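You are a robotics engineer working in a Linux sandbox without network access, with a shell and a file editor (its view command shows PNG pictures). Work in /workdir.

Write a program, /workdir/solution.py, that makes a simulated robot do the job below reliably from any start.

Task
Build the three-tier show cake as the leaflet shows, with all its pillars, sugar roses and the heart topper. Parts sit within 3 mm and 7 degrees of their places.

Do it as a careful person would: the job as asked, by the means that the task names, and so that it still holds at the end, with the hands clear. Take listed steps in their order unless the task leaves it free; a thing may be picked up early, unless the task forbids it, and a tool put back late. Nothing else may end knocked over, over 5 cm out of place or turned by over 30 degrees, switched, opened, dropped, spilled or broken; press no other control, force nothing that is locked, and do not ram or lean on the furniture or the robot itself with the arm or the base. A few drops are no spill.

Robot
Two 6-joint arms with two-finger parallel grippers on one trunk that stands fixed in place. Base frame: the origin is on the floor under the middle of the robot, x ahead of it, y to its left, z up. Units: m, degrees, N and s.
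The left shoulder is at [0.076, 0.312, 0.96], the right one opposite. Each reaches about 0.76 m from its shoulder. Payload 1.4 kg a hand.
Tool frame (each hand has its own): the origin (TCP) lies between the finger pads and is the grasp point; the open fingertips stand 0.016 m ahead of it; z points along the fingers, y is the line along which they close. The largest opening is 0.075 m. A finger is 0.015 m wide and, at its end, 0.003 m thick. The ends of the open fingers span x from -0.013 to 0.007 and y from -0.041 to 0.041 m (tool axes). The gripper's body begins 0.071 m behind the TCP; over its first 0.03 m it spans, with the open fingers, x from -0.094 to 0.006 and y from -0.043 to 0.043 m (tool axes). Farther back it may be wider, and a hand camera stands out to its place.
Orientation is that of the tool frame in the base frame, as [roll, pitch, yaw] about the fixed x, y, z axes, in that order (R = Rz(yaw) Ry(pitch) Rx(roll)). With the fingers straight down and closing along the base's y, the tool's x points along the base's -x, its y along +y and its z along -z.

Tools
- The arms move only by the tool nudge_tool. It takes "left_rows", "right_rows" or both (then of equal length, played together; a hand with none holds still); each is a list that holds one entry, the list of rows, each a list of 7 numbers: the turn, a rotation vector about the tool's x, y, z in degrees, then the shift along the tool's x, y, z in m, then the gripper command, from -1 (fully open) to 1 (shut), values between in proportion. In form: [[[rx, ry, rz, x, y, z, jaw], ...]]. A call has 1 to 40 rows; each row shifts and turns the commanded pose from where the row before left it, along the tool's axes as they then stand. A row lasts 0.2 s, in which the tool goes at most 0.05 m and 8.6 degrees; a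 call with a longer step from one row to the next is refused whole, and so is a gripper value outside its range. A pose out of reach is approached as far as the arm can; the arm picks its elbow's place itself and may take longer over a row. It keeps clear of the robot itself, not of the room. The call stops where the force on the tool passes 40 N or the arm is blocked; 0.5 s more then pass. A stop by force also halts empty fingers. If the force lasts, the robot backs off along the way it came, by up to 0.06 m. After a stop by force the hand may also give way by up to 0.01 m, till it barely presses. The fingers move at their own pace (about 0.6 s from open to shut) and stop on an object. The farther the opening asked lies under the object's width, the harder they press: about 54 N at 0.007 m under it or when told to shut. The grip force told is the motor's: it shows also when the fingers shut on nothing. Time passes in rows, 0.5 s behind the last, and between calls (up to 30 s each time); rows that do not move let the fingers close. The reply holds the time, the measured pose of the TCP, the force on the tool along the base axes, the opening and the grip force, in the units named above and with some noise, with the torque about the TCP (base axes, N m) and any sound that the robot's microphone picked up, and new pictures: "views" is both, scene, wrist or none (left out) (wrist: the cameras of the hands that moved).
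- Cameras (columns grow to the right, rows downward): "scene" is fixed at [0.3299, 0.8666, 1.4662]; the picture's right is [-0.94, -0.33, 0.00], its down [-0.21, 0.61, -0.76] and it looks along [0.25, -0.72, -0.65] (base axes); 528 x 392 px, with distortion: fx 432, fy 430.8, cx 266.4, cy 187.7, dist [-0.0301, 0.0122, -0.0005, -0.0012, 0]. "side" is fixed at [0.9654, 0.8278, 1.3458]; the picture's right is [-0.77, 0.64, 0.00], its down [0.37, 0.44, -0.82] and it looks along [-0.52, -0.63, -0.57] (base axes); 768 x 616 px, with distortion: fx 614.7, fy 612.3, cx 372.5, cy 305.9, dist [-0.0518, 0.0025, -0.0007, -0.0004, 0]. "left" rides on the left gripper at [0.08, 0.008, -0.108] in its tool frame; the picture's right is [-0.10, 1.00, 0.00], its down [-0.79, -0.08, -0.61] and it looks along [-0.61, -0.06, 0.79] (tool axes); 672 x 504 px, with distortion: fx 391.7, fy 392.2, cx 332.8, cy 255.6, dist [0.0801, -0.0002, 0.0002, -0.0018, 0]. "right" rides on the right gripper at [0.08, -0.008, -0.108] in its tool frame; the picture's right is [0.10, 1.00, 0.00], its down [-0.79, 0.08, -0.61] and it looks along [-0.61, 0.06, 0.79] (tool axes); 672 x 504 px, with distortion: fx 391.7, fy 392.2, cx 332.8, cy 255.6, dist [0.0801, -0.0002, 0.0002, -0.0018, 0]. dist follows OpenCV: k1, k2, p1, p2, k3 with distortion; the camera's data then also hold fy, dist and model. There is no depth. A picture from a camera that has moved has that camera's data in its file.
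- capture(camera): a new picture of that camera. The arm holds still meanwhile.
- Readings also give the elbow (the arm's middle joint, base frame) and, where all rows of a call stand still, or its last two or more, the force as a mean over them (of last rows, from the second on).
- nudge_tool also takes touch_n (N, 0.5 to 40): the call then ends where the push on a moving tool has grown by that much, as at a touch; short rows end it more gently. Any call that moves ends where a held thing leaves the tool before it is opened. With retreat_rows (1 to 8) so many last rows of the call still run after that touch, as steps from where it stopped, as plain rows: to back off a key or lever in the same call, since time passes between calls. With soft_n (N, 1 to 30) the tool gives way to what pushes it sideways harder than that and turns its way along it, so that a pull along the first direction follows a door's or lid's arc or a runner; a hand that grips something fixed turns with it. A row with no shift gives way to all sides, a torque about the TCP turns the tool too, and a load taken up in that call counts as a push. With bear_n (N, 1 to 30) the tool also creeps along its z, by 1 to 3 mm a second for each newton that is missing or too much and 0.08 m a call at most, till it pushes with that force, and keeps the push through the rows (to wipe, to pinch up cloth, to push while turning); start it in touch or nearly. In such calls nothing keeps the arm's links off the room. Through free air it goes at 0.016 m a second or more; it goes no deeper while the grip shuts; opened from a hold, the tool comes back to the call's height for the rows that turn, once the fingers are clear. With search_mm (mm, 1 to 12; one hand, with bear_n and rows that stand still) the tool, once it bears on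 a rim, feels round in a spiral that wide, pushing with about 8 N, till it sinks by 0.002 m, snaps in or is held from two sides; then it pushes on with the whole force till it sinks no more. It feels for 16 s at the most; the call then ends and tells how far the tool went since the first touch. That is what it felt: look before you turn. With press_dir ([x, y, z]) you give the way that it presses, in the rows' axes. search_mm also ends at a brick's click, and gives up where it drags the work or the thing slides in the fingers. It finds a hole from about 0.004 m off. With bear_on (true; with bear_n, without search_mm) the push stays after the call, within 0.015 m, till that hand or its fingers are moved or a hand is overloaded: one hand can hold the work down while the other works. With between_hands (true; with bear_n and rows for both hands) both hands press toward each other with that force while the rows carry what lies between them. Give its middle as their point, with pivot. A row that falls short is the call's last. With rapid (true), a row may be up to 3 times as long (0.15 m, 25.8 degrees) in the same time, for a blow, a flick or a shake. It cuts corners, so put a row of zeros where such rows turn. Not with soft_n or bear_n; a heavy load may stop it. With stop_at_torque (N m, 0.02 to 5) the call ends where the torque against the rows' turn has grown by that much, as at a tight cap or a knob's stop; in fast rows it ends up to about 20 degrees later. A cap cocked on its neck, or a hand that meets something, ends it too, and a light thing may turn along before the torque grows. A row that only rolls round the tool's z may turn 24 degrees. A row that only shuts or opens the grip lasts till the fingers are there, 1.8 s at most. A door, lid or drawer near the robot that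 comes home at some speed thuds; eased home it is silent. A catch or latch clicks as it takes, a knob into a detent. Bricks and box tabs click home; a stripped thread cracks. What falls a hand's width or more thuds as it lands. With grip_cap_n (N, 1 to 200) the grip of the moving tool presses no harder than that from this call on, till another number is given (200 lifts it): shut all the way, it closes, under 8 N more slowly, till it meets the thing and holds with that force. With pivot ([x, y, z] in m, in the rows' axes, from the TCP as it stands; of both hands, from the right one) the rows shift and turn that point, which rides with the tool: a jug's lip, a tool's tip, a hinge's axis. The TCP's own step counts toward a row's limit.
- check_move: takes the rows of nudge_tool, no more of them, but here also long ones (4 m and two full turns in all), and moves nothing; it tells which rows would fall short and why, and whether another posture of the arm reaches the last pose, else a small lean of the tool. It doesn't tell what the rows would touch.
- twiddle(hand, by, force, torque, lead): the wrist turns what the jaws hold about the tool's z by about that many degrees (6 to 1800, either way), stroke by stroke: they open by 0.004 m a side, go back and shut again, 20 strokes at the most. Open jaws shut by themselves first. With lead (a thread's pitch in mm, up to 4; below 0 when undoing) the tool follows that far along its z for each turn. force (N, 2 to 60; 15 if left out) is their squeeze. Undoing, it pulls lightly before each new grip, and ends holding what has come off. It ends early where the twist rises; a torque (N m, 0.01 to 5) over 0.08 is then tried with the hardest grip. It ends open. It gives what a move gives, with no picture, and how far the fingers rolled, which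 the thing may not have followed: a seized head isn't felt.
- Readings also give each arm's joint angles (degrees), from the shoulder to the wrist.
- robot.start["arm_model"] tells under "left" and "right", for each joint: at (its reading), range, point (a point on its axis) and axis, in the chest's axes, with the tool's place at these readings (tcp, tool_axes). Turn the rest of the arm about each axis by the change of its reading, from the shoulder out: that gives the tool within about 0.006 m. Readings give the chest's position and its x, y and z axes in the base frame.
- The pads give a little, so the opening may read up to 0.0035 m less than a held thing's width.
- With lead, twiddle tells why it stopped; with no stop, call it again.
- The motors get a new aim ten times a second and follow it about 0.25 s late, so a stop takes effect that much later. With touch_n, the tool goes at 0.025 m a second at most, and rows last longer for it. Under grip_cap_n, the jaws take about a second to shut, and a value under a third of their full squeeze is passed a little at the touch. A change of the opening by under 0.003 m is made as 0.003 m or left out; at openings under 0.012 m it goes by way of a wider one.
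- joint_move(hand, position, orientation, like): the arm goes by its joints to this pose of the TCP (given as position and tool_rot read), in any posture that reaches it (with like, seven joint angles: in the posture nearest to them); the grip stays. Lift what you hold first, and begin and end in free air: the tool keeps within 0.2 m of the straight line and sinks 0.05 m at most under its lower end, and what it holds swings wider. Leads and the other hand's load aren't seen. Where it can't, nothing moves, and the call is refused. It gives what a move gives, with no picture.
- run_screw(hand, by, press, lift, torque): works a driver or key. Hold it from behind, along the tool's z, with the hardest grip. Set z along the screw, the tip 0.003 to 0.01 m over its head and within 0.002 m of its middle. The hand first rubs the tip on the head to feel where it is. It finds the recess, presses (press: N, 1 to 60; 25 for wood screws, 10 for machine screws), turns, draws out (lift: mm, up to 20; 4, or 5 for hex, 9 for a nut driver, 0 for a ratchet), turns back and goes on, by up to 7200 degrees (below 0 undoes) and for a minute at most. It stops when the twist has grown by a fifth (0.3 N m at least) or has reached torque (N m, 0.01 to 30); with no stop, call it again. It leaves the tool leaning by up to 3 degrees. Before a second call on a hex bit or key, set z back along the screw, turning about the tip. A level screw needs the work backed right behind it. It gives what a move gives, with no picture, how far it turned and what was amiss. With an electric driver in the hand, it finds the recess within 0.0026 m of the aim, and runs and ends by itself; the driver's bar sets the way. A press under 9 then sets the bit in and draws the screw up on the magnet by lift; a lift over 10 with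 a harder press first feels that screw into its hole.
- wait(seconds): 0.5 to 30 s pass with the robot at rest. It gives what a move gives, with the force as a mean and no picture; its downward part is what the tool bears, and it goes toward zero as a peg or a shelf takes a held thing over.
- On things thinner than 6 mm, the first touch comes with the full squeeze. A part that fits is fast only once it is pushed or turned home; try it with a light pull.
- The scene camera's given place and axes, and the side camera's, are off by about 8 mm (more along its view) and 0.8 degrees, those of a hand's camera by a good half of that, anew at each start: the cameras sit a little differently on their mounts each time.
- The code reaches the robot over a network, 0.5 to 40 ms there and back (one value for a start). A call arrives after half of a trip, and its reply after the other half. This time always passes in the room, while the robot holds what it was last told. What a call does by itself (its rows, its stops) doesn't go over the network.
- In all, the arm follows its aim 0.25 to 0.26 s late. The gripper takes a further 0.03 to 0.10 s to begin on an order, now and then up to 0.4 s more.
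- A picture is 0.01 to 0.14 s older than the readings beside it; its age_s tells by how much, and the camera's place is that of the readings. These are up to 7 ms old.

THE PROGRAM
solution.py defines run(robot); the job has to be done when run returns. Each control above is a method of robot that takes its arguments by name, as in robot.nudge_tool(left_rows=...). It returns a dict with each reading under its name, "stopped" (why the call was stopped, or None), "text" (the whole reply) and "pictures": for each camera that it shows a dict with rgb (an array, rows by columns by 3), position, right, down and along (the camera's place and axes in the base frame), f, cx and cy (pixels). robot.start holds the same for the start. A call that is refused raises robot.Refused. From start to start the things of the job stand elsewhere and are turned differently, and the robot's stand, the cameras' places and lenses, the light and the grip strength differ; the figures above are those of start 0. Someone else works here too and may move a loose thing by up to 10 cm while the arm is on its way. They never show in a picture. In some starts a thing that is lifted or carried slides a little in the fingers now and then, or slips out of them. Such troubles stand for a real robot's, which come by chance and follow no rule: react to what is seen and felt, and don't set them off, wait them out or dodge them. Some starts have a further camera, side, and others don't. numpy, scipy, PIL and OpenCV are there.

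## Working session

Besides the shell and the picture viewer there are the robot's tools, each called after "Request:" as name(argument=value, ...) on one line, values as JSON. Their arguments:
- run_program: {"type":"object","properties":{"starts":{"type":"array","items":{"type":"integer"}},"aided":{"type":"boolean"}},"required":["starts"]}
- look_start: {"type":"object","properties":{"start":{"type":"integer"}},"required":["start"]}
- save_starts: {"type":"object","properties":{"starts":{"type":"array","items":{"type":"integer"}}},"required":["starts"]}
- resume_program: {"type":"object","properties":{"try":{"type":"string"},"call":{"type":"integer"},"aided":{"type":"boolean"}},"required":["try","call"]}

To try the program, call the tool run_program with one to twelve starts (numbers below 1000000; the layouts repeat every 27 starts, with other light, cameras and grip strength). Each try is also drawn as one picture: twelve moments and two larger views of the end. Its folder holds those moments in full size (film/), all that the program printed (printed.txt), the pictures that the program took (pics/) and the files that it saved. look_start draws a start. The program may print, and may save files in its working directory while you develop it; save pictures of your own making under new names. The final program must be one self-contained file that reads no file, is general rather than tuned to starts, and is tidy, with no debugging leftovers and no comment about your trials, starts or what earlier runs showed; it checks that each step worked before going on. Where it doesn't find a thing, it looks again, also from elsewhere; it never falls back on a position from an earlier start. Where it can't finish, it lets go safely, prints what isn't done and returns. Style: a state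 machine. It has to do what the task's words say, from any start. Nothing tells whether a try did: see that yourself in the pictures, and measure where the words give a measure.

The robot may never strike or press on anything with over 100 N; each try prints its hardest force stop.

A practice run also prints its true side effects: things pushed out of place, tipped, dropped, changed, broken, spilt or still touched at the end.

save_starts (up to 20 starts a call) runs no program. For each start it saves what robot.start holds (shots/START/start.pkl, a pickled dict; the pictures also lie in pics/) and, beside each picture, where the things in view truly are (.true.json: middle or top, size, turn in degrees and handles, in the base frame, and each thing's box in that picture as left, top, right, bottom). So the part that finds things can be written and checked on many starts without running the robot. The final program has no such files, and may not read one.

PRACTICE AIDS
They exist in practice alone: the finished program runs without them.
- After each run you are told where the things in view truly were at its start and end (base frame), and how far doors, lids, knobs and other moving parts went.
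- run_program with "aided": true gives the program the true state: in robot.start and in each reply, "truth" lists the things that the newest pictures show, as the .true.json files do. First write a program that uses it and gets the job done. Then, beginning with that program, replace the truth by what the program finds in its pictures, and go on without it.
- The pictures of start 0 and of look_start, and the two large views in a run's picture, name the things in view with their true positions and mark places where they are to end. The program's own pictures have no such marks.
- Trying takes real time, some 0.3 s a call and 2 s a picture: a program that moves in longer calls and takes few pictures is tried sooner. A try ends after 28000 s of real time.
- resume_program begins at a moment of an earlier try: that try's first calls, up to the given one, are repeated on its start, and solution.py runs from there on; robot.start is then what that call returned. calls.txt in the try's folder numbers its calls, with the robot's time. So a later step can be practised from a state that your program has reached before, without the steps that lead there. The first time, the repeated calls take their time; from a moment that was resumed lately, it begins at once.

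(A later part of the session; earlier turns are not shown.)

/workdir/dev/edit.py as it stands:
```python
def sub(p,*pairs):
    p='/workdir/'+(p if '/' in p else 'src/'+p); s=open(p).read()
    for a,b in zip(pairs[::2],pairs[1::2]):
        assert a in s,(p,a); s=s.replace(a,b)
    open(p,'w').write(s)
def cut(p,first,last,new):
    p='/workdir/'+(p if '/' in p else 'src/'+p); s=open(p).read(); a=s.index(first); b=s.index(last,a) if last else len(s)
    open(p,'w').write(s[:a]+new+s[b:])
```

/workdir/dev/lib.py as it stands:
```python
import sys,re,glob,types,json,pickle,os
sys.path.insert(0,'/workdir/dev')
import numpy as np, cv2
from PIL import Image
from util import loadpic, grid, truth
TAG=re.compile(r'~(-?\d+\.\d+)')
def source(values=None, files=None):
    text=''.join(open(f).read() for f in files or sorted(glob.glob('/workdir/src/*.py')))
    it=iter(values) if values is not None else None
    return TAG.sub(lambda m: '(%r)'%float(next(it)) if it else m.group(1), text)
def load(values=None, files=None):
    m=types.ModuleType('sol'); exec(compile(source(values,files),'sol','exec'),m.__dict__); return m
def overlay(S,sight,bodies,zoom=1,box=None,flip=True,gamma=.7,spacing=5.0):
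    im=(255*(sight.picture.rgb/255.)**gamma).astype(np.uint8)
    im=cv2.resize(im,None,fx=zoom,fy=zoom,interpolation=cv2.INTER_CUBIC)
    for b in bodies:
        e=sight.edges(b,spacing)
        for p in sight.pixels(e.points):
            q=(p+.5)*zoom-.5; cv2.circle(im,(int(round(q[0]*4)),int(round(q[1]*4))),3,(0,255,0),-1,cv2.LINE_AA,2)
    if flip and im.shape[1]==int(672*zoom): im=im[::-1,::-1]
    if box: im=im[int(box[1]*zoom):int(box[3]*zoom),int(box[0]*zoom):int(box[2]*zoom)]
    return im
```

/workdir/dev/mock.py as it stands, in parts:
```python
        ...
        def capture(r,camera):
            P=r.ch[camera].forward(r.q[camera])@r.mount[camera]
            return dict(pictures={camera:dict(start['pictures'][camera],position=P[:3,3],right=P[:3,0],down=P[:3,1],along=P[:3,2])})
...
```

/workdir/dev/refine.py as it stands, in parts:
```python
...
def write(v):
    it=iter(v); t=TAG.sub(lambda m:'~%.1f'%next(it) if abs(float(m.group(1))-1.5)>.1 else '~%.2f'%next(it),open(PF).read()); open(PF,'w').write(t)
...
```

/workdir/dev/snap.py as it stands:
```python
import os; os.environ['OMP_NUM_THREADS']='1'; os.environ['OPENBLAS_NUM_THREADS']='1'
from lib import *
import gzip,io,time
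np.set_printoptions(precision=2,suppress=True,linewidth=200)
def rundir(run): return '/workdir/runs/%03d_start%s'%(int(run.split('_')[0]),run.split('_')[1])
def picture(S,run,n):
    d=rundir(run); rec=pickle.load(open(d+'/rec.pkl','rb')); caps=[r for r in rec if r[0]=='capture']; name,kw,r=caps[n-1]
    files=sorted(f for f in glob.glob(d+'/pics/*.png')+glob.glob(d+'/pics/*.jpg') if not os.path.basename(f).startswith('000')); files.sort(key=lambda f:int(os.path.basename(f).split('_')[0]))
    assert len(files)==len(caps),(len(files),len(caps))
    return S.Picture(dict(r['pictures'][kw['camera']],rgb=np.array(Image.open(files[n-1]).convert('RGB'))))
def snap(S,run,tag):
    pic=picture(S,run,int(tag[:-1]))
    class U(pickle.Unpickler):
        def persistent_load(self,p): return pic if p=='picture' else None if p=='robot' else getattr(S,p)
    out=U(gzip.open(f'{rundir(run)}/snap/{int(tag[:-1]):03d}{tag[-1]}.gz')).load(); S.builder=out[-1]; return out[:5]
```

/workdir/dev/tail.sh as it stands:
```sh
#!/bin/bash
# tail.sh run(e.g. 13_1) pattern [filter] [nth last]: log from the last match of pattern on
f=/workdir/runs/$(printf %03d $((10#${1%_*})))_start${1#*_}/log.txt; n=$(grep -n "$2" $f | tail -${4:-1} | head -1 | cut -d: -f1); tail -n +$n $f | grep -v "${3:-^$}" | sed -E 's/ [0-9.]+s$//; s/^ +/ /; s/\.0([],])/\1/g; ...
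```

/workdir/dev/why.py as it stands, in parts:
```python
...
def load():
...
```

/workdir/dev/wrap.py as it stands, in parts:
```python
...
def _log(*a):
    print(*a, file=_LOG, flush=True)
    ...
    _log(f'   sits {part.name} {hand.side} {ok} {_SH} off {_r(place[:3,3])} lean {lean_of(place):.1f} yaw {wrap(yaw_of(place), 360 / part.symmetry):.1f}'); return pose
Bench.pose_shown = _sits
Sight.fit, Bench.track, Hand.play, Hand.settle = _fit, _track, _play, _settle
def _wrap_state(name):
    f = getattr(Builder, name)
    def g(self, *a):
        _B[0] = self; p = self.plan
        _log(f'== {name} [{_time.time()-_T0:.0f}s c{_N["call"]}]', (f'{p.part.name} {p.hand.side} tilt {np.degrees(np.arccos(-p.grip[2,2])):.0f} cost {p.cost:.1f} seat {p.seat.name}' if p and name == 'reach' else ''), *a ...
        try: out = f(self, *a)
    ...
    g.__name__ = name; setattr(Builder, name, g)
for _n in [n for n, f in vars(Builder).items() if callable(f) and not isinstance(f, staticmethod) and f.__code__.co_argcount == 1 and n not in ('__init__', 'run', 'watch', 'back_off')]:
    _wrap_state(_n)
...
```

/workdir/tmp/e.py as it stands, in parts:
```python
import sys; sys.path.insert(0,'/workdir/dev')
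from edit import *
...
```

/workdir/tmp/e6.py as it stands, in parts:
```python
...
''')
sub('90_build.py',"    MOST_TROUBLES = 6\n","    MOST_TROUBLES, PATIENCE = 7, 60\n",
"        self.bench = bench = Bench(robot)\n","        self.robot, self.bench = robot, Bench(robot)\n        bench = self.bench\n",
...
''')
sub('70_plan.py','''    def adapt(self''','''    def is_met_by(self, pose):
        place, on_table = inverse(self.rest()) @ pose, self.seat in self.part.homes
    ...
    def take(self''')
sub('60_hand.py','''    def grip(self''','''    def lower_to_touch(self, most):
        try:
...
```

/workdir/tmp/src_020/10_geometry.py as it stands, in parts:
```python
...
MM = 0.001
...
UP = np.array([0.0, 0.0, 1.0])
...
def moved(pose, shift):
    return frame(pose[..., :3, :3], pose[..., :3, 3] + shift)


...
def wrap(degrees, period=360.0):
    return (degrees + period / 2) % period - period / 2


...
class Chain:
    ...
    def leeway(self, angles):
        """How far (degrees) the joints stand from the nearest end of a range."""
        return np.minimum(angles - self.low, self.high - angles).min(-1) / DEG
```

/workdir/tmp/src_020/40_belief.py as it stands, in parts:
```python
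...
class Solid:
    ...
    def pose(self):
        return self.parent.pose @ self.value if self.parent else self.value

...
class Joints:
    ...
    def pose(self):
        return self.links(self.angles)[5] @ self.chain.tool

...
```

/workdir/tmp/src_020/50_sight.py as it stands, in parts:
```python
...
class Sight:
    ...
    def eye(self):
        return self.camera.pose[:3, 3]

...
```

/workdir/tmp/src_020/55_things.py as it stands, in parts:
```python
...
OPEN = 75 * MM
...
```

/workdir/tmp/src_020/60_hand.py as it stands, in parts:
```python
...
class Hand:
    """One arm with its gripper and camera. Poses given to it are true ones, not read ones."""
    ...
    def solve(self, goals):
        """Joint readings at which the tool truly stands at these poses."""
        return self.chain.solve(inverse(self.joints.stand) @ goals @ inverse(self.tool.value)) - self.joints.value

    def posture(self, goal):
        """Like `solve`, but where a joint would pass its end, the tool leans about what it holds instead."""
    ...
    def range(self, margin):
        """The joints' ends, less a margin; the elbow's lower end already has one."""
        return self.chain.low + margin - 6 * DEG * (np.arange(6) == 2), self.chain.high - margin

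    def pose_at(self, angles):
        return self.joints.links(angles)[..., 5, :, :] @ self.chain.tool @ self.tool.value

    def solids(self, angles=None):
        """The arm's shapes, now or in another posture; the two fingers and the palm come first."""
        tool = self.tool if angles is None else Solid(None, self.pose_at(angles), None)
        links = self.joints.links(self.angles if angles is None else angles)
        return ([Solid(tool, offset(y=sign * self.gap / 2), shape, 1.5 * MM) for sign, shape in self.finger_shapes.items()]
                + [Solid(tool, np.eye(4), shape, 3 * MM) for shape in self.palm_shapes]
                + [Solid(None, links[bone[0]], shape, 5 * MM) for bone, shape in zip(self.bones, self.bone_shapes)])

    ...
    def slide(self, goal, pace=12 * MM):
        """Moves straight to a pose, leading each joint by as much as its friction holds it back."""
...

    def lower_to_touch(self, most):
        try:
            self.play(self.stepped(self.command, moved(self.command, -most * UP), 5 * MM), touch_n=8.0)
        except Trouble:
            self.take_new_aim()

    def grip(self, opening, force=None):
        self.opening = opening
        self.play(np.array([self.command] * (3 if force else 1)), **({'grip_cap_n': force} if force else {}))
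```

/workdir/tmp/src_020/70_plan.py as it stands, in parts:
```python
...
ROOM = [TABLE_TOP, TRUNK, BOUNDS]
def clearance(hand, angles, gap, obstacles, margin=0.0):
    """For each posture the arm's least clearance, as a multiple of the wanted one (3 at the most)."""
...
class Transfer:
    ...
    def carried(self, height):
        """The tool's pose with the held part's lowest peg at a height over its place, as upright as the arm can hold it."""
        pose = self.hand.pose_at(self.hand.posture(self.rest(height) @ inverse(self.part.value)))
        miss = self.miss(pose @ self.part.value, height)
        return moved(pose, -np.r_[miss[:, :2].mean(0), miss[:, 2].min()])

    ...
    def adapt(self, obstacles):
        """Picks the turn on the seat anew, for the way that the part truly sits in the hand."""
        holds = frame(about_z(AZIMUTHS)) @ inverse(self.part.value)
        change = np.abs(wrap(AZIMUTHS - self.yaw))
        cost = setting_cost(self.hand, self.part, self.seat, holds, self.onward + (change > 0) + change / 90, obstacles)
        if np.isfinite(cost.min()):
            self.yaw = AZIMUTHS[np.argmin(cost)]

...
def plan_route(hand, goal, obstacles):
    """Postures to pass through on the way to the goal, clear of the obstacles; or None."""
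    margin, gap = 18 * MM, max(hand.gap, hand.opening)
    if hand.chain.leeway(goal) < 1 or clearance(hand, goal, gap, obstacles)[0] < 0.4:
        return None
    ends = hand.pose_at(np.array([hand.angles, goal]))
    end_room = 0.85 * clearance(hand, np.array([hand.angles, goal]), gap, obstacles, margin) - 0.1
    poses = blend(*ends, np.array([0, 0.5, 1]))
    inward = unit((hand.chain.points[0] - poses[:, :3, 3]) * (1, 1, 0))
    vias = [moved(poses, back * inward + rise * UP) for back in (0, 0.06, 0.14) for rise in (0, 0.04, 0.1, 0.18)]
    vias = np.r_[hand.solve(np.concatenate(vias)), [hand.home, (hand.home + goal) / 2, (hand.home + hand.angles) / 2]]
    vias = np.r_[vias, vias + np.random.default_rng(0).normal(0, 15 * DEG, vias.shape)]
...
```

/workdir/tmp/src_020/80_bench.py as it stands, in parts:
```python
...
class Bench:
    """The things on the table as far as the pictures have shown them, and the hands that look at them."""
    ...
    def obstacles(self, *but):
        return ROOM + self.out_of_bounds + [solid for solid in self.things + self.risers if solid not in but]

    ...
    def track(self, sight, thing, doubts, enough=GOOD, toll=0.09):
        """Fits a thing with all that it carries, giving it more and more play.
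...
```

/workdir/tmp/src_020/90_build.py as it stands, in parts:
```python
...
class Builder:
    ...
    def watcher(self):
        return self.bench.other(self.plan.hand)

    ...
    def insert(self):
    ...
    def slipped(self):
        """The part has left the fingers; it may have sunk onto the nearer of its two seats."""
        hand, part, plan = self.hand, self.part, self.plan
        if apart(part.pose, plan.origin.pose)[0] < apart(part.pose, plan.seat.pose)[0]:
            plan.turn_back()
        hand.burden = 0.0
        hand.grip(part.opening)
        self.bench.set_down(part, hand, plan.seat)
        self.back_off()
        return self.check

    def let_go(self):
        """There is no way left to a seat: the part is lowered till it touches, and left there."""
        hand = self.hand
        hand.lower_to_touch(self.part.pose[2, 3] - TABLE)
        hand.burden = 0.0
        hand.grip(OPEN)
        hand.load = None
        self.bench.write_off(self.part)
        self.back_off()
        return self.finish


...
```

```bash
cd /workdir; dev/tail.sh 20_201 "== release" "settle" | head -40 | cut -c1-150; echo; dev/tail.sh 20_210 "EMU small" "settle" | head -24 | cut -c1-150; echo;  dev/tail.sh 20_209 "EMU large" "settle" | head -30 | cut -c1-150; cat dev/why.py
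```

```text
== release [1103s c519] 
 c520 R rows 8 at [515.8,35.6,1028.6] lead [0.5,1.3,-6.2] gap 56.2 bias [0.5,-0.1,-0.9]
 c521 R rows 1 at [515.6,35.9,1028.4] lead [0.7,1,-6] gap 75.1 bias [0.5,-0.1,-0.9]
 c522 R rows 4 at [501.6,26,1027.4] lead [-0.7,-0.7,3.6] gap 75.1 bias [0.5,-0.1,-0.9]
 c523 R rows 3 at [491.8,19.4,1030.2] lead [-0,-0.8,4] gap 75.1 bias [0.5,-0.1,-0.9]
 c524 R rows 3 at [482.7,13.5,1030.2] lead [-0.2,-0.6,3.8] gap 75.1 bias [0.5,-0.1,-0.9]
 truth [0.559,0.042,1.023] -88.0 tilt 0 [0.99,1.057]
== check [1117s c524] 
 pic185 L large tier: ok 0.92 moved 0.2mm 0.0deg at [559.7,54.2,740] yaw 3.5 
 sits small tier left True ['0.94'] off [-0.5,0.4,0.2] lean 0.4 yaw 0.0
== choose [1118s c525] 
== post_watcher [1118s c525] 
== reach [1118s c525] heart left tilt 59 cost 4.7 seat heart
 c526 R rows 21 at [282.1,-445.7,986.1] lead [1.8,-2,1.6] gap 75.1 bias [0.5,-0.1,-0.9]
 c527 L rows 21 at [561,-119.7,887.1] lead [0.6,-2.2,1.8] gap 68.1 bias [-0,-0.3,0.1]
 pic186 L flower rack: ok 1.00 moved 2.8mm 0.5deg at [532.1,-151.7,740] yaw 4.4 
 c529 L rows 4 at [561.4,-120.4,864] lead [0.2,-0.7,-3.1] gap 68.1 bias [0.1,-0.8,0.4]
 pic187 L flower rack: ok 0.74 moved 1.3mm 0.1deg at [532.4,-151.8,740] yaw 4.4 
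== grasp [1132s c530] 
 c531 L rows 3 at [561.9,-120.2,859.6] lead [0.7,-0.8,-3.5] gap 68.1 bias [0.1,-0.8,0.5]
 c532 L rows 3 at [561,-119.2,856.6] lead [1.5,0.1,-3.3] gap 68.1 bias [0.4,-1,0.9]
 c533 L rows 4 at [571.5,-119.3,844.5] lead [0.3,-0.9,-2.9] gap 68.1 bias [0.5,-1,1.1]
 c534 L rows 3 at [568.2,-117.8,839.4] lead [-0.5,-1.2,4.6] gap 68.1 bias [0.6,-1,1.3]
 c535 L rows 3 at [568.7,-118.8,842.7] lead [1.2,-1.3,7.2] gap 68.1 bias [0.6,-1,1]
 pic188 L flower rack: ok 0.74 moved 1.5mm 0.2deg at [532.4,-151.9,740] yaw 4.5 
 c537 L rows 5 at [582.4,-119.3,818.4] lead [0.7,0.3,-2] gap 68.1 bias [0.5,-1,1.1]
 pic189 L flower rack: ok 0.89 moved 1.7mm 0.2deg at [532.7,-151.5,740] yaw 4.4 
 c539 L rows 3 at [584,-120.3,822.2] lead [-0,1.5,-4.5] gap 68.1 bias [0.7,-1,1.3]
 c540 L rows 3 at [581.5,-115.7,812] lead [2.9,-2.5,9.2] gap 68.1 bias [0.3,-0.5,0.6]
 c541 L rows 3 at [587,-119.8,827.3] lead [-0.7,-1.3,1.3] gap 68.1 bias [0.3,-0.8,0.5]
 c542 L rows 3 at [586.7,-120.3,828.7] lead [-0.3,-0.9,-0.1] gap 47.0 bias [0.3,-0.4,0.5]
 truth [0.584,-0.132,0.793] -87.0 tilt 1 [0.754,0.832]
== lift [1146s c542] 
 c543 L rows 4 at [586.6,-119,834.7] lead [0.1,-2.4,9.2] gap 47.0 bias [0.3,-0.4,0.5]
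 c544 L rows 7 at [586.7,-121,870.8] lead [-0.3,-1,6.7] gap 47.0 bias [0.3,-0.4,0.5]
 pic190 L heart: ok 0.92 moved 1.4mm 1.6deg at [588.9,-121.5,819.2] yaw 3.6 inhand [43.4,0.3,27.3] lean 1.5 
 truth [0.584,-0.132,0.834] -87.0 tilt 0 [0.795,0.873]
== carry [1150s c545] 
 TROUBLE the left arm finds no clear way
== recover [1150s c545] 

 EMU small tier really lies off by [87,38]
== reach [951s c468] small tier right tilt 86 cost 0.6 seat small tier
 c469 L rows 19 at [259.1,476,989.6] lead [-4.8,0.5,-1.6] gap 75.0 bias [-0.4,0.5,-1]
 TROUBLE the right arm finds no clear way
== recover [957s c469] 
== survey [957s c469] 
== choose [957s c469] 
== find_pegs [963s c469] 
 TROUBLE there is no view of the pegs
== recover [974s c469] 
== survey [974s c469] 
== choose [974s c469] 
== find_pegs [980s c469] 
 TROUBLE there is no view of the pegs
== recover [990s c469] 
== survey [990s c469] 
== choose [990s c469] 
== find_pegs [1002s c469] 
 TROUBLE there is no view of the pegs
== recover [1023s c469] 
== survey [1023s c469] 
== choose [1023s c469] 
== find_pegs [1033s c469] 
 TROUBLE there is no view of the pegs

 EMU large tier really lies off by [23,-59]
== carry [66s c25] 
 c26 L rows 17 at [269.9,487.5,990.4] lead [-5.3,-1,-0.2] gap 74.9 bias [-0.1,-0.1,0.2]
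 TROUBLE the right arm finds no clear way
== recover [70s c26] 
== steady [70s c26] 
 pic11 R red rose: ok 0.99 moved 0.6mm 0.5deg at [498.7,-147.5,817] yaw 2.0 inhand [14.3,0.2,25.5] lean 1.4 
== survey [71s c27] 
== carry [71s c27] 
 TROUBLE the right arm finds no clear way
== recover [71s c27] 
== steady [71s c27] 
 pic12 R red rose: ok 0.98 moved 0.5mm 0.1deg at [499.2,-147.5,816.8] yaw 2.0 inhand [14.1,0.2,26] lean 1.4 
== survey [73s c28] 
== carry [73s c28] 
 c29 R rows 4 at [490.6,-147.6,845.8] lead [1.6,1,-0.4] gap 34.3 bias [-0,-0.1,-0.3]
 c30 L rows 22 at [551.4,-22.9,895.4] lead [0.8,-1.1,-1] gap 74.9 bias [-0.3,0.5,-0]
== align [82s c30] 
 pic13 L flower rack: ok 0.63 0.60 0.61 moved 4.6mm 0.3deg at [556.4,-174,740] yaw 2.0 [('flower rack',0.45),('pink rose',0.5)]
 pic13 L red rose: ok 0.97 moved 1.3mm 1.0deg at [497,-148.4,818.1] yaw 2.0 inhand [14.2,0.2,25.4] lean 0.7 
 pic14 R flower rack: ok 0.96 moved 1.4mm 0.2deg at [556.4,-173.7,740] yaw 2.2 
 pic14 R red rose: ok 0.99 moved 0.1mm 0.4deg at [496.6,-149.3,818] yaw 2.0 inhand [14.3,0.2,25.2] lean 0.4 
== turn_corrected [87s c32] 
 c33 R rows 4 at [490.5,-148.4,831.4] lead [0.3,1,-1.2] gap 34.3 bias [-0,-0.1,-0.2]
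 pic15 L flower rack: ok 0.63 0.63 0.63 moved 0.1mm 0.0deg at [556.4,-173.7,740] yaw 2.1 [('flower rack',0.48),('pink rose',0.5)]
 pic15 L red rose: ok 0.97 moved 0.9mm 0.2deg at [497.2,-148.1,802.5] yaw 2.0 inhand [14.3,0.3,25.4] lean 0.4 
 pic16 R flower rack: ok 0.95 moved 1.0mm 0.1deg at [556.3,-173.3,740] yaw 2.2 
 pic16 R red rose: ok 0.97 moved 0.4mm 0.5deg at [496.9,-148.6,803.1] yaw 2.0 inhand [14.2,0.2,25.6] lean 0.1 
== turn_corrected [93s c35] 
 truth [0.478,-0.149,0.805] 92.0 tilt 1 [0.781,0.83]
import mock,sys,numpy as np
from mock import *
load0=mock.load
def worst(S,hand,angles,gap,obstacles,margin=0.):
    out=[]
    for o in obstacles:
        c=S.clearance(hand,angles,gap,[o],margin)[0]
        if c<1: out.append((round(float(c),2),getattr(o,'name',None) or ('room%d'%S.ROOM.index(o) if o in S.ROOM else 'arm' if o.halo else 'riser/unseen')))
    return sorted(out)[:3]
def load():
    S=load0(); pr=S.plan_route
    def plan_route(hand,goal,obstacles):
        r=pr(hand,goal,obstacles)
        if r is None:
            gap=max(hand.gap,hand.opening); import inspect
            print('  NOROUTE',hand.side,[f.function for f in inspect.stack()[2:5]],'load',hand.load and hand.load.name,'leeway %.1f'%hand.chain.leeway(goal),'goal',worst(S,hand,goal,gap,obstacles),'start',worst(S,hand,hand.angles,gap,obstacles),np.degrees(hand.angles).round(),np.degrees(goal).round())
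        return r
    S.plan_route=plan_route; return S
mock.load=load
for s in range(int(sys.argv[1]),int(sys.argv[2])):
    a=(np.array(sys.argv[3:5],float),*sys.argv[5:]) if len(sys.argv)>3 else ()
    print(mock.trial(s,*a) or (s+27<40 and mock.trial(s+27,*a)),flush=True)
```

```bash
cd /workdir; cat > tmp/w.py <<'E'
import sys; sys.path.insert(0,'/workdir/dev')
from snap import *
S=load()
def worst(hand,angles,gap,obstacles,margin=0.):
    out=[]
    for o in obstacles:
        c=S.clearance(hand,angles,gap,[o],margin)[0]
        if c<1.2: out.append((round(float(c),2),getattr(o,'name',None) or ('room%d'%S.ROOM.index(o) if o in S.ROOM else 'arm' if o.halo else 'riser/unseen')))
    return sorted(out)[:3]
for run,tag in (('20_201','190h'),('20_209','11h')):
    b,sight,thing,doubts,more=snap(S,run,tag); B=S.builder; b.track(sight,thing,doubts,*more)
    hand,part,plan=B.hand,B.part,B.plan
    print(run,'yaw',plan.yaw,'large',b.large.pose[:3,3]); plan.adapt(b.obstacles(part)); print('yaw',plan.yaw)
    goal=hand.posture(plan.carried(part.lift)); obs=b.obstacles(hand.load)+B.watcher.solids(); gap=max(hand.gap,hand.opening)
    print('leeway',hand.chain.leeway(goal),'goal',worst(hand,goal,gap,obs),worst(hand,goal,gap,obs,.018),'start',worst(hand,hand.angles,gap,obs),worst(hand,hand.angles,gap,obs,.018))
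    print(np.degrees(hand.angles),np.degrees(goal),np.degrees(hand.chain.low),np.degrees(hand.chain.high)); print(hand.pose_at(goal)[:3,3],S.plan_route(hand,goal,obs))
E
python3 tmp/w.py
```

```text
20_201 yaw 0 large [0.56 0.05 0.74]
yaw 0
leeway 0.8073485576035597 goal [] [(0.97, 'small tier')] start [] [(1.18, 'flower rack')]
[ 46.98  71.81  32.05  23.75 127.41  33.4 ] [ 33.53  39.65  26.6   57.7  116.35  23.53] [-148.    -88.     25.79  -88.      2.   -118.  ] [173. 118. 175.  88. 178. 118.]
[0.56 0.05 1.15] None
20_209 yaw 0 large [0.53 0.09 0.74]
yaw 0
leeway -3.1007079537056192 goal [] [(0.97, 'large tier')] start [] [(1.06, 'flower rack')]
[ 23.51  23.47 117.29   0.95 105.17  18.68] [ 47.04  68.77  22.65  62.66 123.22  47.16] [-148.    -88.     25.75  -88.      2.   -118.  ] [173. 118. 175.  88. 178. 118.]
[0.52 0.09 0.89] None
```

```bash
cd /workdir; dev/tail.sh 20_201 "== lift" "settle\|== recover\|== survey\|== steady" | tail -n +6 | cut -c1-150 | head -44; cat >> tmp/w.py <<'E'
for tag in ('193h','196h'):
    b,sight,thing,doubts,more=snap(S,'20_201',tag); B=S.builder; b.track(sight,thing,doubts,*more)
    hand,part,plan=B.hand,B.part,B.plan; print(plan.seat.name,plan.yaw,plan.first_yaw);plan.adapt(b.obstacles(part)); print('yaw',plan.yaw)
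    goal=hand.posture(plan.carried(part.lift)); obs=b.obstacles(hand.load)+B.watcher.solids(); gap=max(hand.gap,hand.opening)
    print('leeway',hand.chain.leeway(goal),'goal',worst(hand,goal,gap,obs),worst(hand,goal,gap,obs,.018),'start',worst(hand,hand.angles,gap,obs),worst(hand,hand.angles,gap,obs,.018))
    print(np.degrees(hand.angles),np.degrees(goal)); print(hand.pose_at(goal)[:3,3],S.plan_route(hand,goal,obs))
E
python3 tmp/w.py | tail -10
```

```text
== carry [1150s c545] 
 TROUBLE the left arm finds no clear way
 pic191 L heart: ok 0.93 moved 0.0mm 1.0deg at [588.9,-121.5,819.2] yaw 2.7 inhand [43.4,0.3,27.3] lean 1.6 
== carry [1151s c546] 
 TROUBLE the left arm finds no clear way
 pic192 L heart: ok 0.93 moved 0.0mm 0.5deg at [588.9,-121.6,819.2] yaw 2.2 inhand [43.4,0.3,27.3] lean 1.6 
== carry [1152s c547] 
 TROUBLE the left arm finds no clear way
 pic193 L heart: ok 0.94 moved 0.0mm 0.3deg at [588.9,-121.5,819.2] yaw 1.9 inhand [43.4,0.3,27.3] lean 1.5 
== carry [1154s c548] 
 TROUBLE the left arm finds no clear way
 pic194 L heart: ok 0.94 moved 0.0mm 0.1deg at [588.9,-121.5,819.2] yaw 1.8 inhand [43.4,0.3,27.3] lean 1.4 
== carry [1155s c549] 
 TROUBLE the left arm finds no clear way
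 pic195 L heart: ok 0.94 moved 0.0mm 0.1deg at [588.9,-121.5,819.2] yaw 1.7 inhand [43.4,0.3,27.4] lean 1.5 
== carry [1156s c550] 
 TROUBLE the left arm finds no clear way
 pic196 L heart: ok 0.94 moved 0.0mm 0.1deg at [588.9,-121.5,819.2] yaw 1.6 inhand [43.4,0.3,27.3] lean 1.5 
== carry [1157s c551] 
 TROUBLE the left arm finds no clear way
 pic197 L heart: ok 0.95 moved 0.0mm 0.1deg at [588.9,-121.5,819.2] yaw 1.6 inhand [43.4,0.3,27.3] lean 1.5 
== carry [1158s c552] 
 TROUBLE the left arm finds no clear way
 pic198 L heart: ok 0.95 moved 0.0mm 0.1deg at [588.9,-121.5,819.2] yaw 1.5 inhand [43.4,0.3,27.3] lean 1.5 
== carry [1159s c553] 
 TROUBLE the left arm finds no clear way
 pic199 L heart: ok 0.94 moved 0.0mm 0.0deg at [588.9,-121.5,819.2] yaw 1.6 inhand [43.4,0.3,27.3] lean 1.4 
== carry [1160s c554] 
 TROUBLE the left arm finds no clear way
== let_go [1160s c554] 
 STOPPED stopped in row 2 (left hand): the force on the tool changed by as much as was asked; the commanded pose now lies on the row's line,as far alo
 c555 L rows 16 at [585.6,-120.7,866.3] lead [0,0,0] gap 47.0 bias [0.1,-0.4,0.5]
 c557 L rows 1 at [585.9,-120.4,867] lead [-0.3,-0.3,-0.7] gap 75.1 bias [0,0,0]
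 c558 L rows 4 at [578.4,-119.3,876.2] lead [-0.8,-1.2,7.6] gap 75.1 bias [0,0,0]
 c559 L rows 5 at [563.2,-119.1,903.6] lead [-1.5,0.2,6.4] gap 75.1 bias [0,0,0]
== finish [1165s c559] 
 c560 L rows 27 at [239.2,484.2,989.4] lead [-0.8,-2.3,0.6] gap 75.1 bias [0,0,0]
 c561 R rows 4 at [281.7,-445.6,986.8] lead [1.9,-1.5,1.9] gap 75.1 bias [0.6,-0.3,-0.4]
END 13
flower rack 0.32982130297884066 0.32982130297884066
yaw 0.32982130297884066
leeway -3.2058698707491526 goal [] [(0.97, 'flower rack')] start [] [(1.18, 'flower rack')]
[ 46.98  71.81  32.04  23.76 127.41  33.4 ] [ 47.09  76.51  22.58  30.72 129.07  35.93]
[ 0.59 -0.12  0.87] None
flower rack 0.32982130297884066 0.32982130297884066
yaw 0.32982130297884066
leeway -3.1366463643664972 goal [] [(0.97, 'flower rack')] start [] [(1.18, 'flower rack')]
[ 46.98  71.81  32.04  23.76 127.41  33.4 ] [ 47.14  76.5   22.65  30.67 129.31  36.13]
[ 0.59 -0.12  0.87] None
```

```bash
cd /workdir; ls runs/010_start0; head -30 runs/010_start0/calls.txt | cut -c1-150; cat runs/010_start0/printed.txt | head; head -c 1500 runs/010_start0/solution.py | head -5; tail -40 runs/010_start0/solution.py
```

```text
calls.txt
film
film.png
log.txt
ov
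pics
printed.txt
rec.pkl
solution.py
1 3.6 s nudge_tool
2 3.6 s capture
3 9.6 s nudge_tool
4 9.6 s capture
5 13.8 s nudge_tool
6 13.8 s capture
7 17.9 s nudge_tool
8 17.9 s capture
9 20.4 s nudge_tool
10 20.4 s capture
11 23.0 s nudge_tool
12 23.0 s capture
13 26.4 s nudge_tool
14 26.4 s capture
15 30.3 s nudge_tool
16 30.3 s capture
17 35.5 s nudge_tool
18 35.5 s capture
19 42.9 s nudge_tool
20 46.0 s nudge_tool
21 46.0 s capture
22 50.2 s nudge_tool
23 50.2 s capture
24 54.6 s nudge_tool
25 54.6 s capture
26 55.5 s nudge_tool
27 56.2 s nudge_tool
28 56.9 s nudge_tool
29 57.6 s nudge_tool
30 58.3 s nudge_tool
a pose lies out of the right arm's reach
placed 0/14, 55 calls, 17 pictures, 96 s
import itertools

import cv2
import numpy as np
from scipy.sparse.csgraph import dijkstra
    del _SH[:]; t = _time.time(); rel0 = inverse(sight.camera.pose) @ thing.pose
    ok = _track0(self, sight, thing, doubts)
    d, a = apart(rel0, inverse(sight.camera.pose) @ thing.pose); side = 'LR'[sight.camera is self.hands[1].camera]
    extra = ''
    if thing.parent: extra = ' inhand %s lean %.1f' % (_r(thing.value[:3, 3]), lean_of(thing.pose))
    low = [(b.name, round(float(v), 2)) for b, v in sight.shares.items() if v < .55]
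    _log(f'   pic{_N["pic"]} {side} {thing.name}: {"ok" if ok else "FAIL"} {" ".join(_SH)} moved {d*1e3:.1f}mm {a:.1f}deg at {_r(thing.pose[:3,3])} yaw {yaw_of(thing.pose):.1f}{extra} {low or ""} {_time.time()-t:.1f}s')
    sight.drawn = getattr(sight, 'drawn', []) + [b for b in self.things if b.rides_on(thing) and ok]
    _overlay(sight, sight.drawn, f'ov/{_N["pic"]:03d}.jpg')
    return ok
def _play(self, poses, **kw):
    try: _play0(self, poses, **kw)
    finally: _log(f'      c{_N["call"]} {self.side[0].upper()} rows {len(poses)} at {_r(self.tool.pose[:3,3])} lead {_r(self.command[:3,3]-self.reading[:3,3])} gap {self.gap*1e3:.1f} sq {self.squeeze:.0f} F {_r(self.force,1,0)}')
def _settle(self, goal, *a, **kw):
    n = _N['call']; _settle0(self, goal, *a, **kw)
    _log(f'    settle {_N["call"]-n} calls miss {_r(goal[:3,3]-self.tool.pose[:3,3])} {apart(goal,self.tool.pose)[1]:.1f}deg')
Sight.fit, Bench.track, Hand.play, Hand.settle = _fit, _track, _play, _settle
def _wrap_state(name):
    f = getattr(Builder, name)
    def g(self, *a):
        _B[0] = self; p = self.plan
        _log(f'== {name} [{_time.time()-_T0:.0f}s c{_N["call"]}]', (f'{p.part.name} {p.hand.side} tilt {np.degrees(np.arccos(-p.grip[2,2])):.0f} cost {p.cost:.1f} seat {p.seat.name}' if p and name == 'reach' else ''), *a)
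        out = f(self, *a)
        if p and _TRUTH[0] and name in ('lift', 'align', 'insert', 'release', 'grasp'):
            c = [t for t in _TRUTH[0] if t['name'].split()[0] == p.part.name.split()[0]]
            if c:
                t = min(c, key=lambda t: length(np.array(t['centre'][:2]) - p.part.pose[:2, 3])); _log('    truth', t['centre'], t.get('yaw'), 'tilt', t.get('tilt'), t.get('foot_top_z'))
        return out
    g.__name__ = name; setattr(Builder, name, g)
for _n in [n for n, f in vars(Builder).items() if callable(f) and not isinstance(f, staticmethod) and f.__code__.co_argcount == 1 and n not in ('__init__', 'run')] + [n for n in ('recover',) if hasattr(Builder, n)]:
    _wrap_state(_n)
_run0 = run
def run(robot):
    try: _run0(_Robot(robot))
    except Exception:
        _log(_tb.format_exc()); print(_tb.format_exc()[-600:])
    finally:
        _pickle.dump(_REC, open('rec.pkl', 'wb'))
        done = sum(bool(s.part) for s in _B[0].seats) if _B[0] else 0
        _log('END', done); print(f'placed {done}/14, {_N["call"]} calls, {_N["pic"]} pictures, {_time.time()-_T0:.0f} s')
```

```bash
cd /workdir; grep -n "large tier\|^==\|STOP" runs/010_start0/log.txt | cut -c1-140 | head -40
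```

```text
1:== survey [0s c0] 
3:   pic1 L large tier: ok r0.75 0.78 moved 88.8mm 7.2deg at [610.8, 28.4, 740.0] yaw -6.5  0.7s
9:   pic2 R large tier: ok 0.85 moved 7.6mm 8.1deg at [611.5, 29.0, 740.0] yaw -5.0  0.1s
33:   pic7 L large tier: ok 0.78 moved 3.3mm 0.3deg at [611.3, 29.2, 740.0] yaw -4.4  0.1s
39:   pic8 R large tier: ok 0.82 moved 6.3mm 0.7deg at [611.4, 30.5, 740.0] yaw -4.3  0.1s
42:== choose [43s c16] 
43:== reach [44s c16] red rose left tilt 43 cost 0.0 seat red rose
46:== post_watcher [49s c18] 
49:   pic10 R large tier: ok 0.17 0.19 r0.96 0.92 moved 92.8mm 0.6deg at [695.2, -10.5, 740.0] yaw -4.8  0.9s
50:== choose [60s c21] 
51:== reach [61s c21] red rose right tilt 55 cost 0.3 seat red rose
54:== post_watcher [66s c23] 
56:   pic12 L large tier: ok 0.81 moved 3.2mm 0.5deg at [695.2, -12.7, 740.0] yaw -4.6  0.1s
57:== grasp [71s c25] 
87:== lift [87s c49] 
92:== carry [92s c52] 
94:== align [94s c53] 
95:   pic16 R large tier: ok 0.93 moved 5.5mm 0.6deg at [694.7, -12.9, 740.0] yaw -4.5  0.1s
97:   pic17 L large tier: ok 0.82 moved 0.2mm 0.0deg at [694.7, -12.9, 740.0] yaw -4.5  0.1s
```

```bash
cd /workdir; sed -n 36,57p runs/010_start0/log.txt | cut -c1-150; cat > tmp/w.py <<'E'
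import pickle,numpy as np,glob
from scipy.spatial.transform import Rotation as R
rec=pickle.load(open('/workdir/runs/010_start0/rec.pkl','rb'))
def pose(r,s):
    T=np.eye(4);T[:3,:3]=R.from_euler('xyz',r[s+'_tool_rot'],degrees=True).as_matrix();T[:3,3]=r[s+'_position'];return T
for i in range(14,23):
    n,kw,r=rec[i]
    t=[(x['centre'],x.get('yaw')) for x in r.get('truth') or [] if x['name'].startswith('large')]
    print(i,n,r.get('clock'),t)
    for s in('left','right'):
        if s+'_rows' in kw:
            T=pose(rec[i-1][2],s); P=[]
            for row in kw[s+'_rows'][0]:
                D=np.eye(4);D[:3,:3]=R.from_rotvec(row[:3],degrees=True).as_matrix();D[:3,3]=row[3:6];T=T@D;P.append(T[:3,3].copy())
            print('  ',s,np.round(np.array(P)[::4]*1e3).astype(int).tolist(),r[s+'_position'],r[s+'_contact_force'])
E
python3 tmp/w.py
```

```text
   pic7 L flower rack: ok 0.67 moved 88.2mm 3.8deg at [529.9, 237.4, 740.0] yaw -3.8 [('red rose', 0.53), ('yellow rose', 0.5), ('heart', 0.21)] 0.4s
   pic7 L small tier: FAIL r0.36 0.19 moved 0.0mm 0.0deg at [450.0, 200.0, 776.0] yaw 0.0 [('small tier', 0.19)] 0.5s
      c15 R rows 7 at [360.5, -191.4, 972.1] lead [-0.3, 0.5, -0.2] gap 74.9 sq 0 F [1.0, 1.0, 0.0]
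   pic8 R large tier: ok 0.82 moved 6.3mm 0.7deg at [611.4, 30.5, 740.0] yaw -4.3  0.1s
   pic8 R flower rack: ok 0.95 moved 81.4mm 0.7deg at [530.3, -187.1, 740.0] yaw -0.7  0.4s
   pic8 R small tier: ok r0.83 0.84 moved 139.2mm 17.4deg at [476.4, -336.7, 776.0] yaw -17.4  0.6s
== choose [43s c16] 
== reach [44s c16] red rose left tilt 43 cost 0.0 seat red rose
      c17 L rows 12 at [461.0, -135.4, 849.9] lead [-1.0, -1.5, -2.3] gap 55.9 sq 0 F [-2.0, 1.0, -0.0]
   pic9 L flower rack: ok 0.97 moved 6.4mm 0.4deg at [530.2, -187.6, 740.0] yaw -0.8  0.1s
== post_watcher [49s c18] 
      c19 L rows 23 at [258.9, 480.7, 992.0] lead [-2.0, -2.4, -1.6] gap 55.9 sq 0 F [-2.0, -1.0, -0.0]
      c20 R rows 13 at [643.4, -73.6, 914.2] lead [-1.1, -0.9, -2.9] gap 74.9 sq 0 F [-8.0, -1.0, -1.0]
   pic10 R large tier: ok 0.17 0.19 r0.96 0.92 moved 92.8mm 0.6deg at [695.2, -10.5, 740.0] yaw -4.8  0.9s
== choose [60s c21] 
== reach [61s c21] red rose right tilt 55 cost 0.3 seat red rose
      c22 R rows 9 at [448.2, -172.1, 840.5] lead [-0.8, -0.6, 1.0] gap 55.9 sq 0 F [2.0, -0.0, -1.0]
   pic11 R flower rack: ok 0.93 moved 4.2mm 0.2deg at [530.0, -187.3, 740.0] yaw -0.7  0.1s
== post_watcher [66s c23] 
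      c24 L rows 17 at [612.9, 114.3, 902.8] lead [3.4, -0.9, -2.9] gap 74.9 sq 0 F [-4.0, 1.0, -1.0]
   pic12 L large tier: ok 0.81 moved 3.2mm 0.5deg at [695.2, -12.7, 740.0] yaw -4.6  0.1s
== grasp [71s c25] 
14 capture None [([0.609, 0.034, 0.783], -94.0)]
15 nudge_tool 30.3 [([0.609, 0.034, 0.783], -94.0)]Traceback (most recent call last):
  File "/workdir/tmp/w.py", line 12, in <module>
    T=pose(rec[i-1][2],s); P=[]
  File "/workdir/tmp/w.py", line 5, in pose
    T=np.eye(4);T[:3,:3]=R.from_euler('xyz',r[s+'_tool_rot'],degrees=True).as_matrix();T[:3,3]=r[s+'_position'];return T
                                            ~^^^^^^^^^^^^^^^
KeyError: 'right_tool_rot'
```

```bash
cd /workdir; sed -i 's/T=pose(rec\[i-1\]\[2\],s)/T=pose([q[2] for q in rec[:i] if s+"_tool_rot" in q[2]][-1],s)/' tmp/w.py; python3 tmp/w.py; grep -n "large tier" runs/015_start0/log.txt | head -12 | cut -c1-120
```

```text
14 capture None [([0.609, 0.034, 0.783], -94.0)]
15 nudge_tool 30.3 [([0.609, 0.034, 0.783], -94.0)]
   right [[480, -296, 997], [377, -200, 978]] [0.364, -0.1931, 0.9756] [1.3, 0.8, 0.4]
16 capture None [([0.609, 0.034, 0.783], -94.0)]
17 nudge_tool 35.5 [([0.693, -0.009, 0.783], -94.0)]
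   left [[385, 169, 956], [450, 40, 916], [466, -81, 869]] [0.4613, -0.1317, 0.8484] [-2.0, 0.9, -0.3]
18 capture None [([0.693, -0.009, 0.783], -94.0)]
19 nudge_tool 42.9 [([0.693, -0.009, 0.783], -94.0)]
   left [[478, -102, 856], [521, 19, 877], [529, 141, 899], [490, 288, 927], [408, 399, 954], [286, 469, 984]] [0.2566, 0.4793, 0.9905] [-1.5, -1.3, -0.3]
20 nudge_tool 46.0 [([0.693, -0.009, 0.783], -94.0)]
   right [[396, -176, 977], [519, -116, 964], [612, -79, 933], [648, -66, 913]] [0.6491, -0.0667, 0.9146] [-8.1, -1.4, -1.4]
21 capture None [([0.693, -0.009, 0.783], -94.0)]
22 nudge_tool 50.2 [([0.693, -0.009, 0.783], -94.0)]
   right [[640, -79, 908], [522, -135, 867], [453, -171, 845]] [0.4529, -0.1709, 0.842] [2.3, -0.2, -1.2]
3:   pic1 L large tier: ok r0.87 0.85 moved 88.8mm 7.2deg at [611.1, 28.6, 740.0] yaw -6.5  1.3s
9:   pic2 R large tier: ok 0.92 moved 9.3mm 8.1deg at [611.7, 29.3, 740.0] yaw -5.0  0.2s
27:   pic7 L large tier: ok 0.86 moved 2.6mm 0.3deg at [610.4, 29.3, 740.0] yaw -4.4  0.1s
32:   pic8 R large tier: ok 0.89 moved 2.6mm 0.3deg at [610.5, 29.7, 740.0] yaw -4.4  0.1s
38:   pic9 L large tier: ok 0.87 moved 3.1mm 0.4deg at [610.6, 29.7, 740.0] yaw -4.2  0.1s
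68:   pic14 L large tier: ok 0.86 moved 0.4mm 0.1deg at [610.5, 29.5, 740.0] yaw -4.2  0.1s
70:   pic15 R large tier: ok 0.99 moved 4.8mm 0.5deg at [610.5, 29.7, 740.0] yaw -4.3  0.1s
75:   pic16 L large tier: ok 0.87 moved 0.2mm 0.1deg at [610.6, 29.7, 740.0] yaw -4.2  0.1s
77:   pic17 R large tier: ok 0.97 moved 0.7mm 0.2deg at [610.6, 29.8, 740.0] yaw -4.3  0.1s
86:   pic18 L large tier: ok 0.90 moved 0.1mm 0.0deg at [610.6, 29.7, 740.0] yaw -4.3  0.1s
96:   pic19 L large tier: ok 0.91 moved 0.1mm 0.0deg at [610.5, 29.7, 740.0] yaw -4.3  0.1s
132:   pic24 R large tier: ok 0.95 moved 2.8mm 0.3deg at [610.5, 29.9, 740.0] yaw -4.3  0.1s
```

View /workdir/runs/010_start0/film.png

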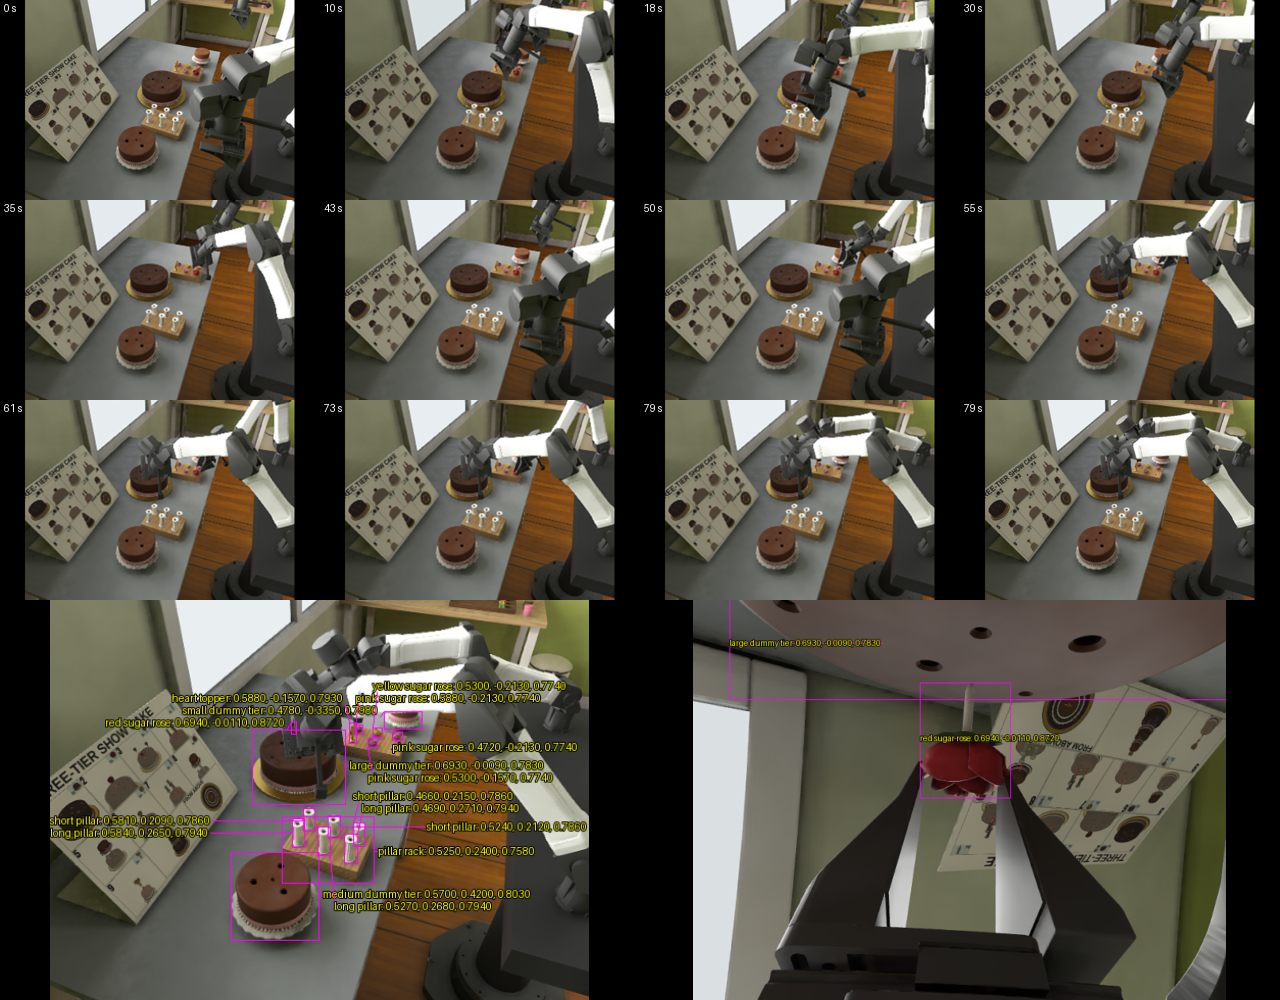

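```bash
cd /workdir; cat > tmp/e.py <<'E'
import sys; sys.path.insert(0,'/workdir/dev')
from edit import *
sub('70_plan.py','''    if hand.chain.leeway(goal) < 1 or clearance(hand, goal, gap, obstacles)[0] < 0.4:''','''    if clearance(hand, goal, gap, obstacles)[0] < 0.4:''')
cut('60_hand.py','    def lower_to_touch','    def grip(','')
cut('90_build.py','    def let_go','        hand.burden = 0.0\n        hand.grip(OPEN)','''    def let_go(self):
        """There is no way left to a seat: the part is lowered onto whatever lies below it, and left there."""
        hand = self.hand
        poses = moved(hand.tool.pose, np.outer(np.arange(0, 400, 2) * MM, -UP))
        angles = hand.solve(poses)
        free = (clearance(hand, angles, hand.gap, self.bench.obstacles(self.part)) > 0) & (hand.chain.leeway(angles) > -3)
        hand.slide(poses[max(np.argmin(free) - 1, 0)], 8 * MM)
''')
sub('dev/wrap.py',"'watch', 'back_off')","'watch', 'back_off', 'turn_corrected')",
"Bench.pose_shown = _sits","""Bench.pose_shown = _sits
_ft0 = Bench.find_turn
def _ft(self, sight, family, toll=0.0):
    t = _ft0(self, sight, family, toll)
    if toll and t: _log('   TURNED', t); print('turn corrected', t)
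    return t
Bench.find_turn = _ft""")
E
python3 tmp/e.py
python3 - <<'E'
import pickle
rec=pickle.load(open('/workdir/runs/010_start0/rec.pkl','rb')); s=rec[0][2]
print(list(s)); print(list(rec[19][2]))
open('/workdir/dev/resume.py','w').write('''

# ================================================================ development: resume from a moment of run 010 start 0
_START = %r
_run1, _init0 = run, Hand.__init__
def _init(self, *a):
    _init0(self, *a); self.home = self.chain.rest
Hand.__init__ = _init
class _Resumed:
    def __init__(self, robot):
        self._r = robot; self.start = {**_START, **robot.start}
        self.start['pictures'] = {s: robot.capture(camera=s)['pictures'][s] for s in ('left', 'right')}
        _N['pic'] = 0
    def __getattr__(self, n): return getattr(self._r, n)
def run(robot): _run1(_Resumed(robot))
''' % {k:s[k] for k in ('arm_model','chest axes','chest position')})
E
WRAP=1 python3 -u dev/mock.py 0 1 0.084 -0.043 | tail -3; dev/build.sh dev/wrap.py dev/resume.py; python3 -c "import solution"
```

```text
['stopped', 'text', 'clock', 'left_position', 'left_tool_rot', 'left_contact_force', 'left_ft_torque', 'left_finger_gap', 'left_grip_force', 'left_joint angles', 'left_elbow', 'right_position', 'right_tool_rot', 'right_contact_force', 'right_ft_torque', 'right_finger_gap', 'right_grip_force', 'right_joint angles', 'right_elbow', 'chest position', 'chest axes', 'truth', 'pictures', 'arm_model']
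['stopped', 'text', 'clock', 'left_position', 'left_tool_rot', 'left_contact_force', 'left_ft_torque', 'left_finger_gap', 'left_grip_force', 'left_joint angles', 'left_elbow', 'right_position', 'right_tool_rot', 'right_contact_force', 'right_ft_torque', 'right_finger_gap', 'right_grip_force', 'right_joint angles', 'right_elbow', "left joints allow a turn about the tool's z of", 'chest position', 'chest axes', 'truth', 'pictures']
0 [0.628 0.011] 293 calls 93s: pull; [14] the cake is built; [14] placed 14/14, 482 calls, 189 pictures, 93 s
```

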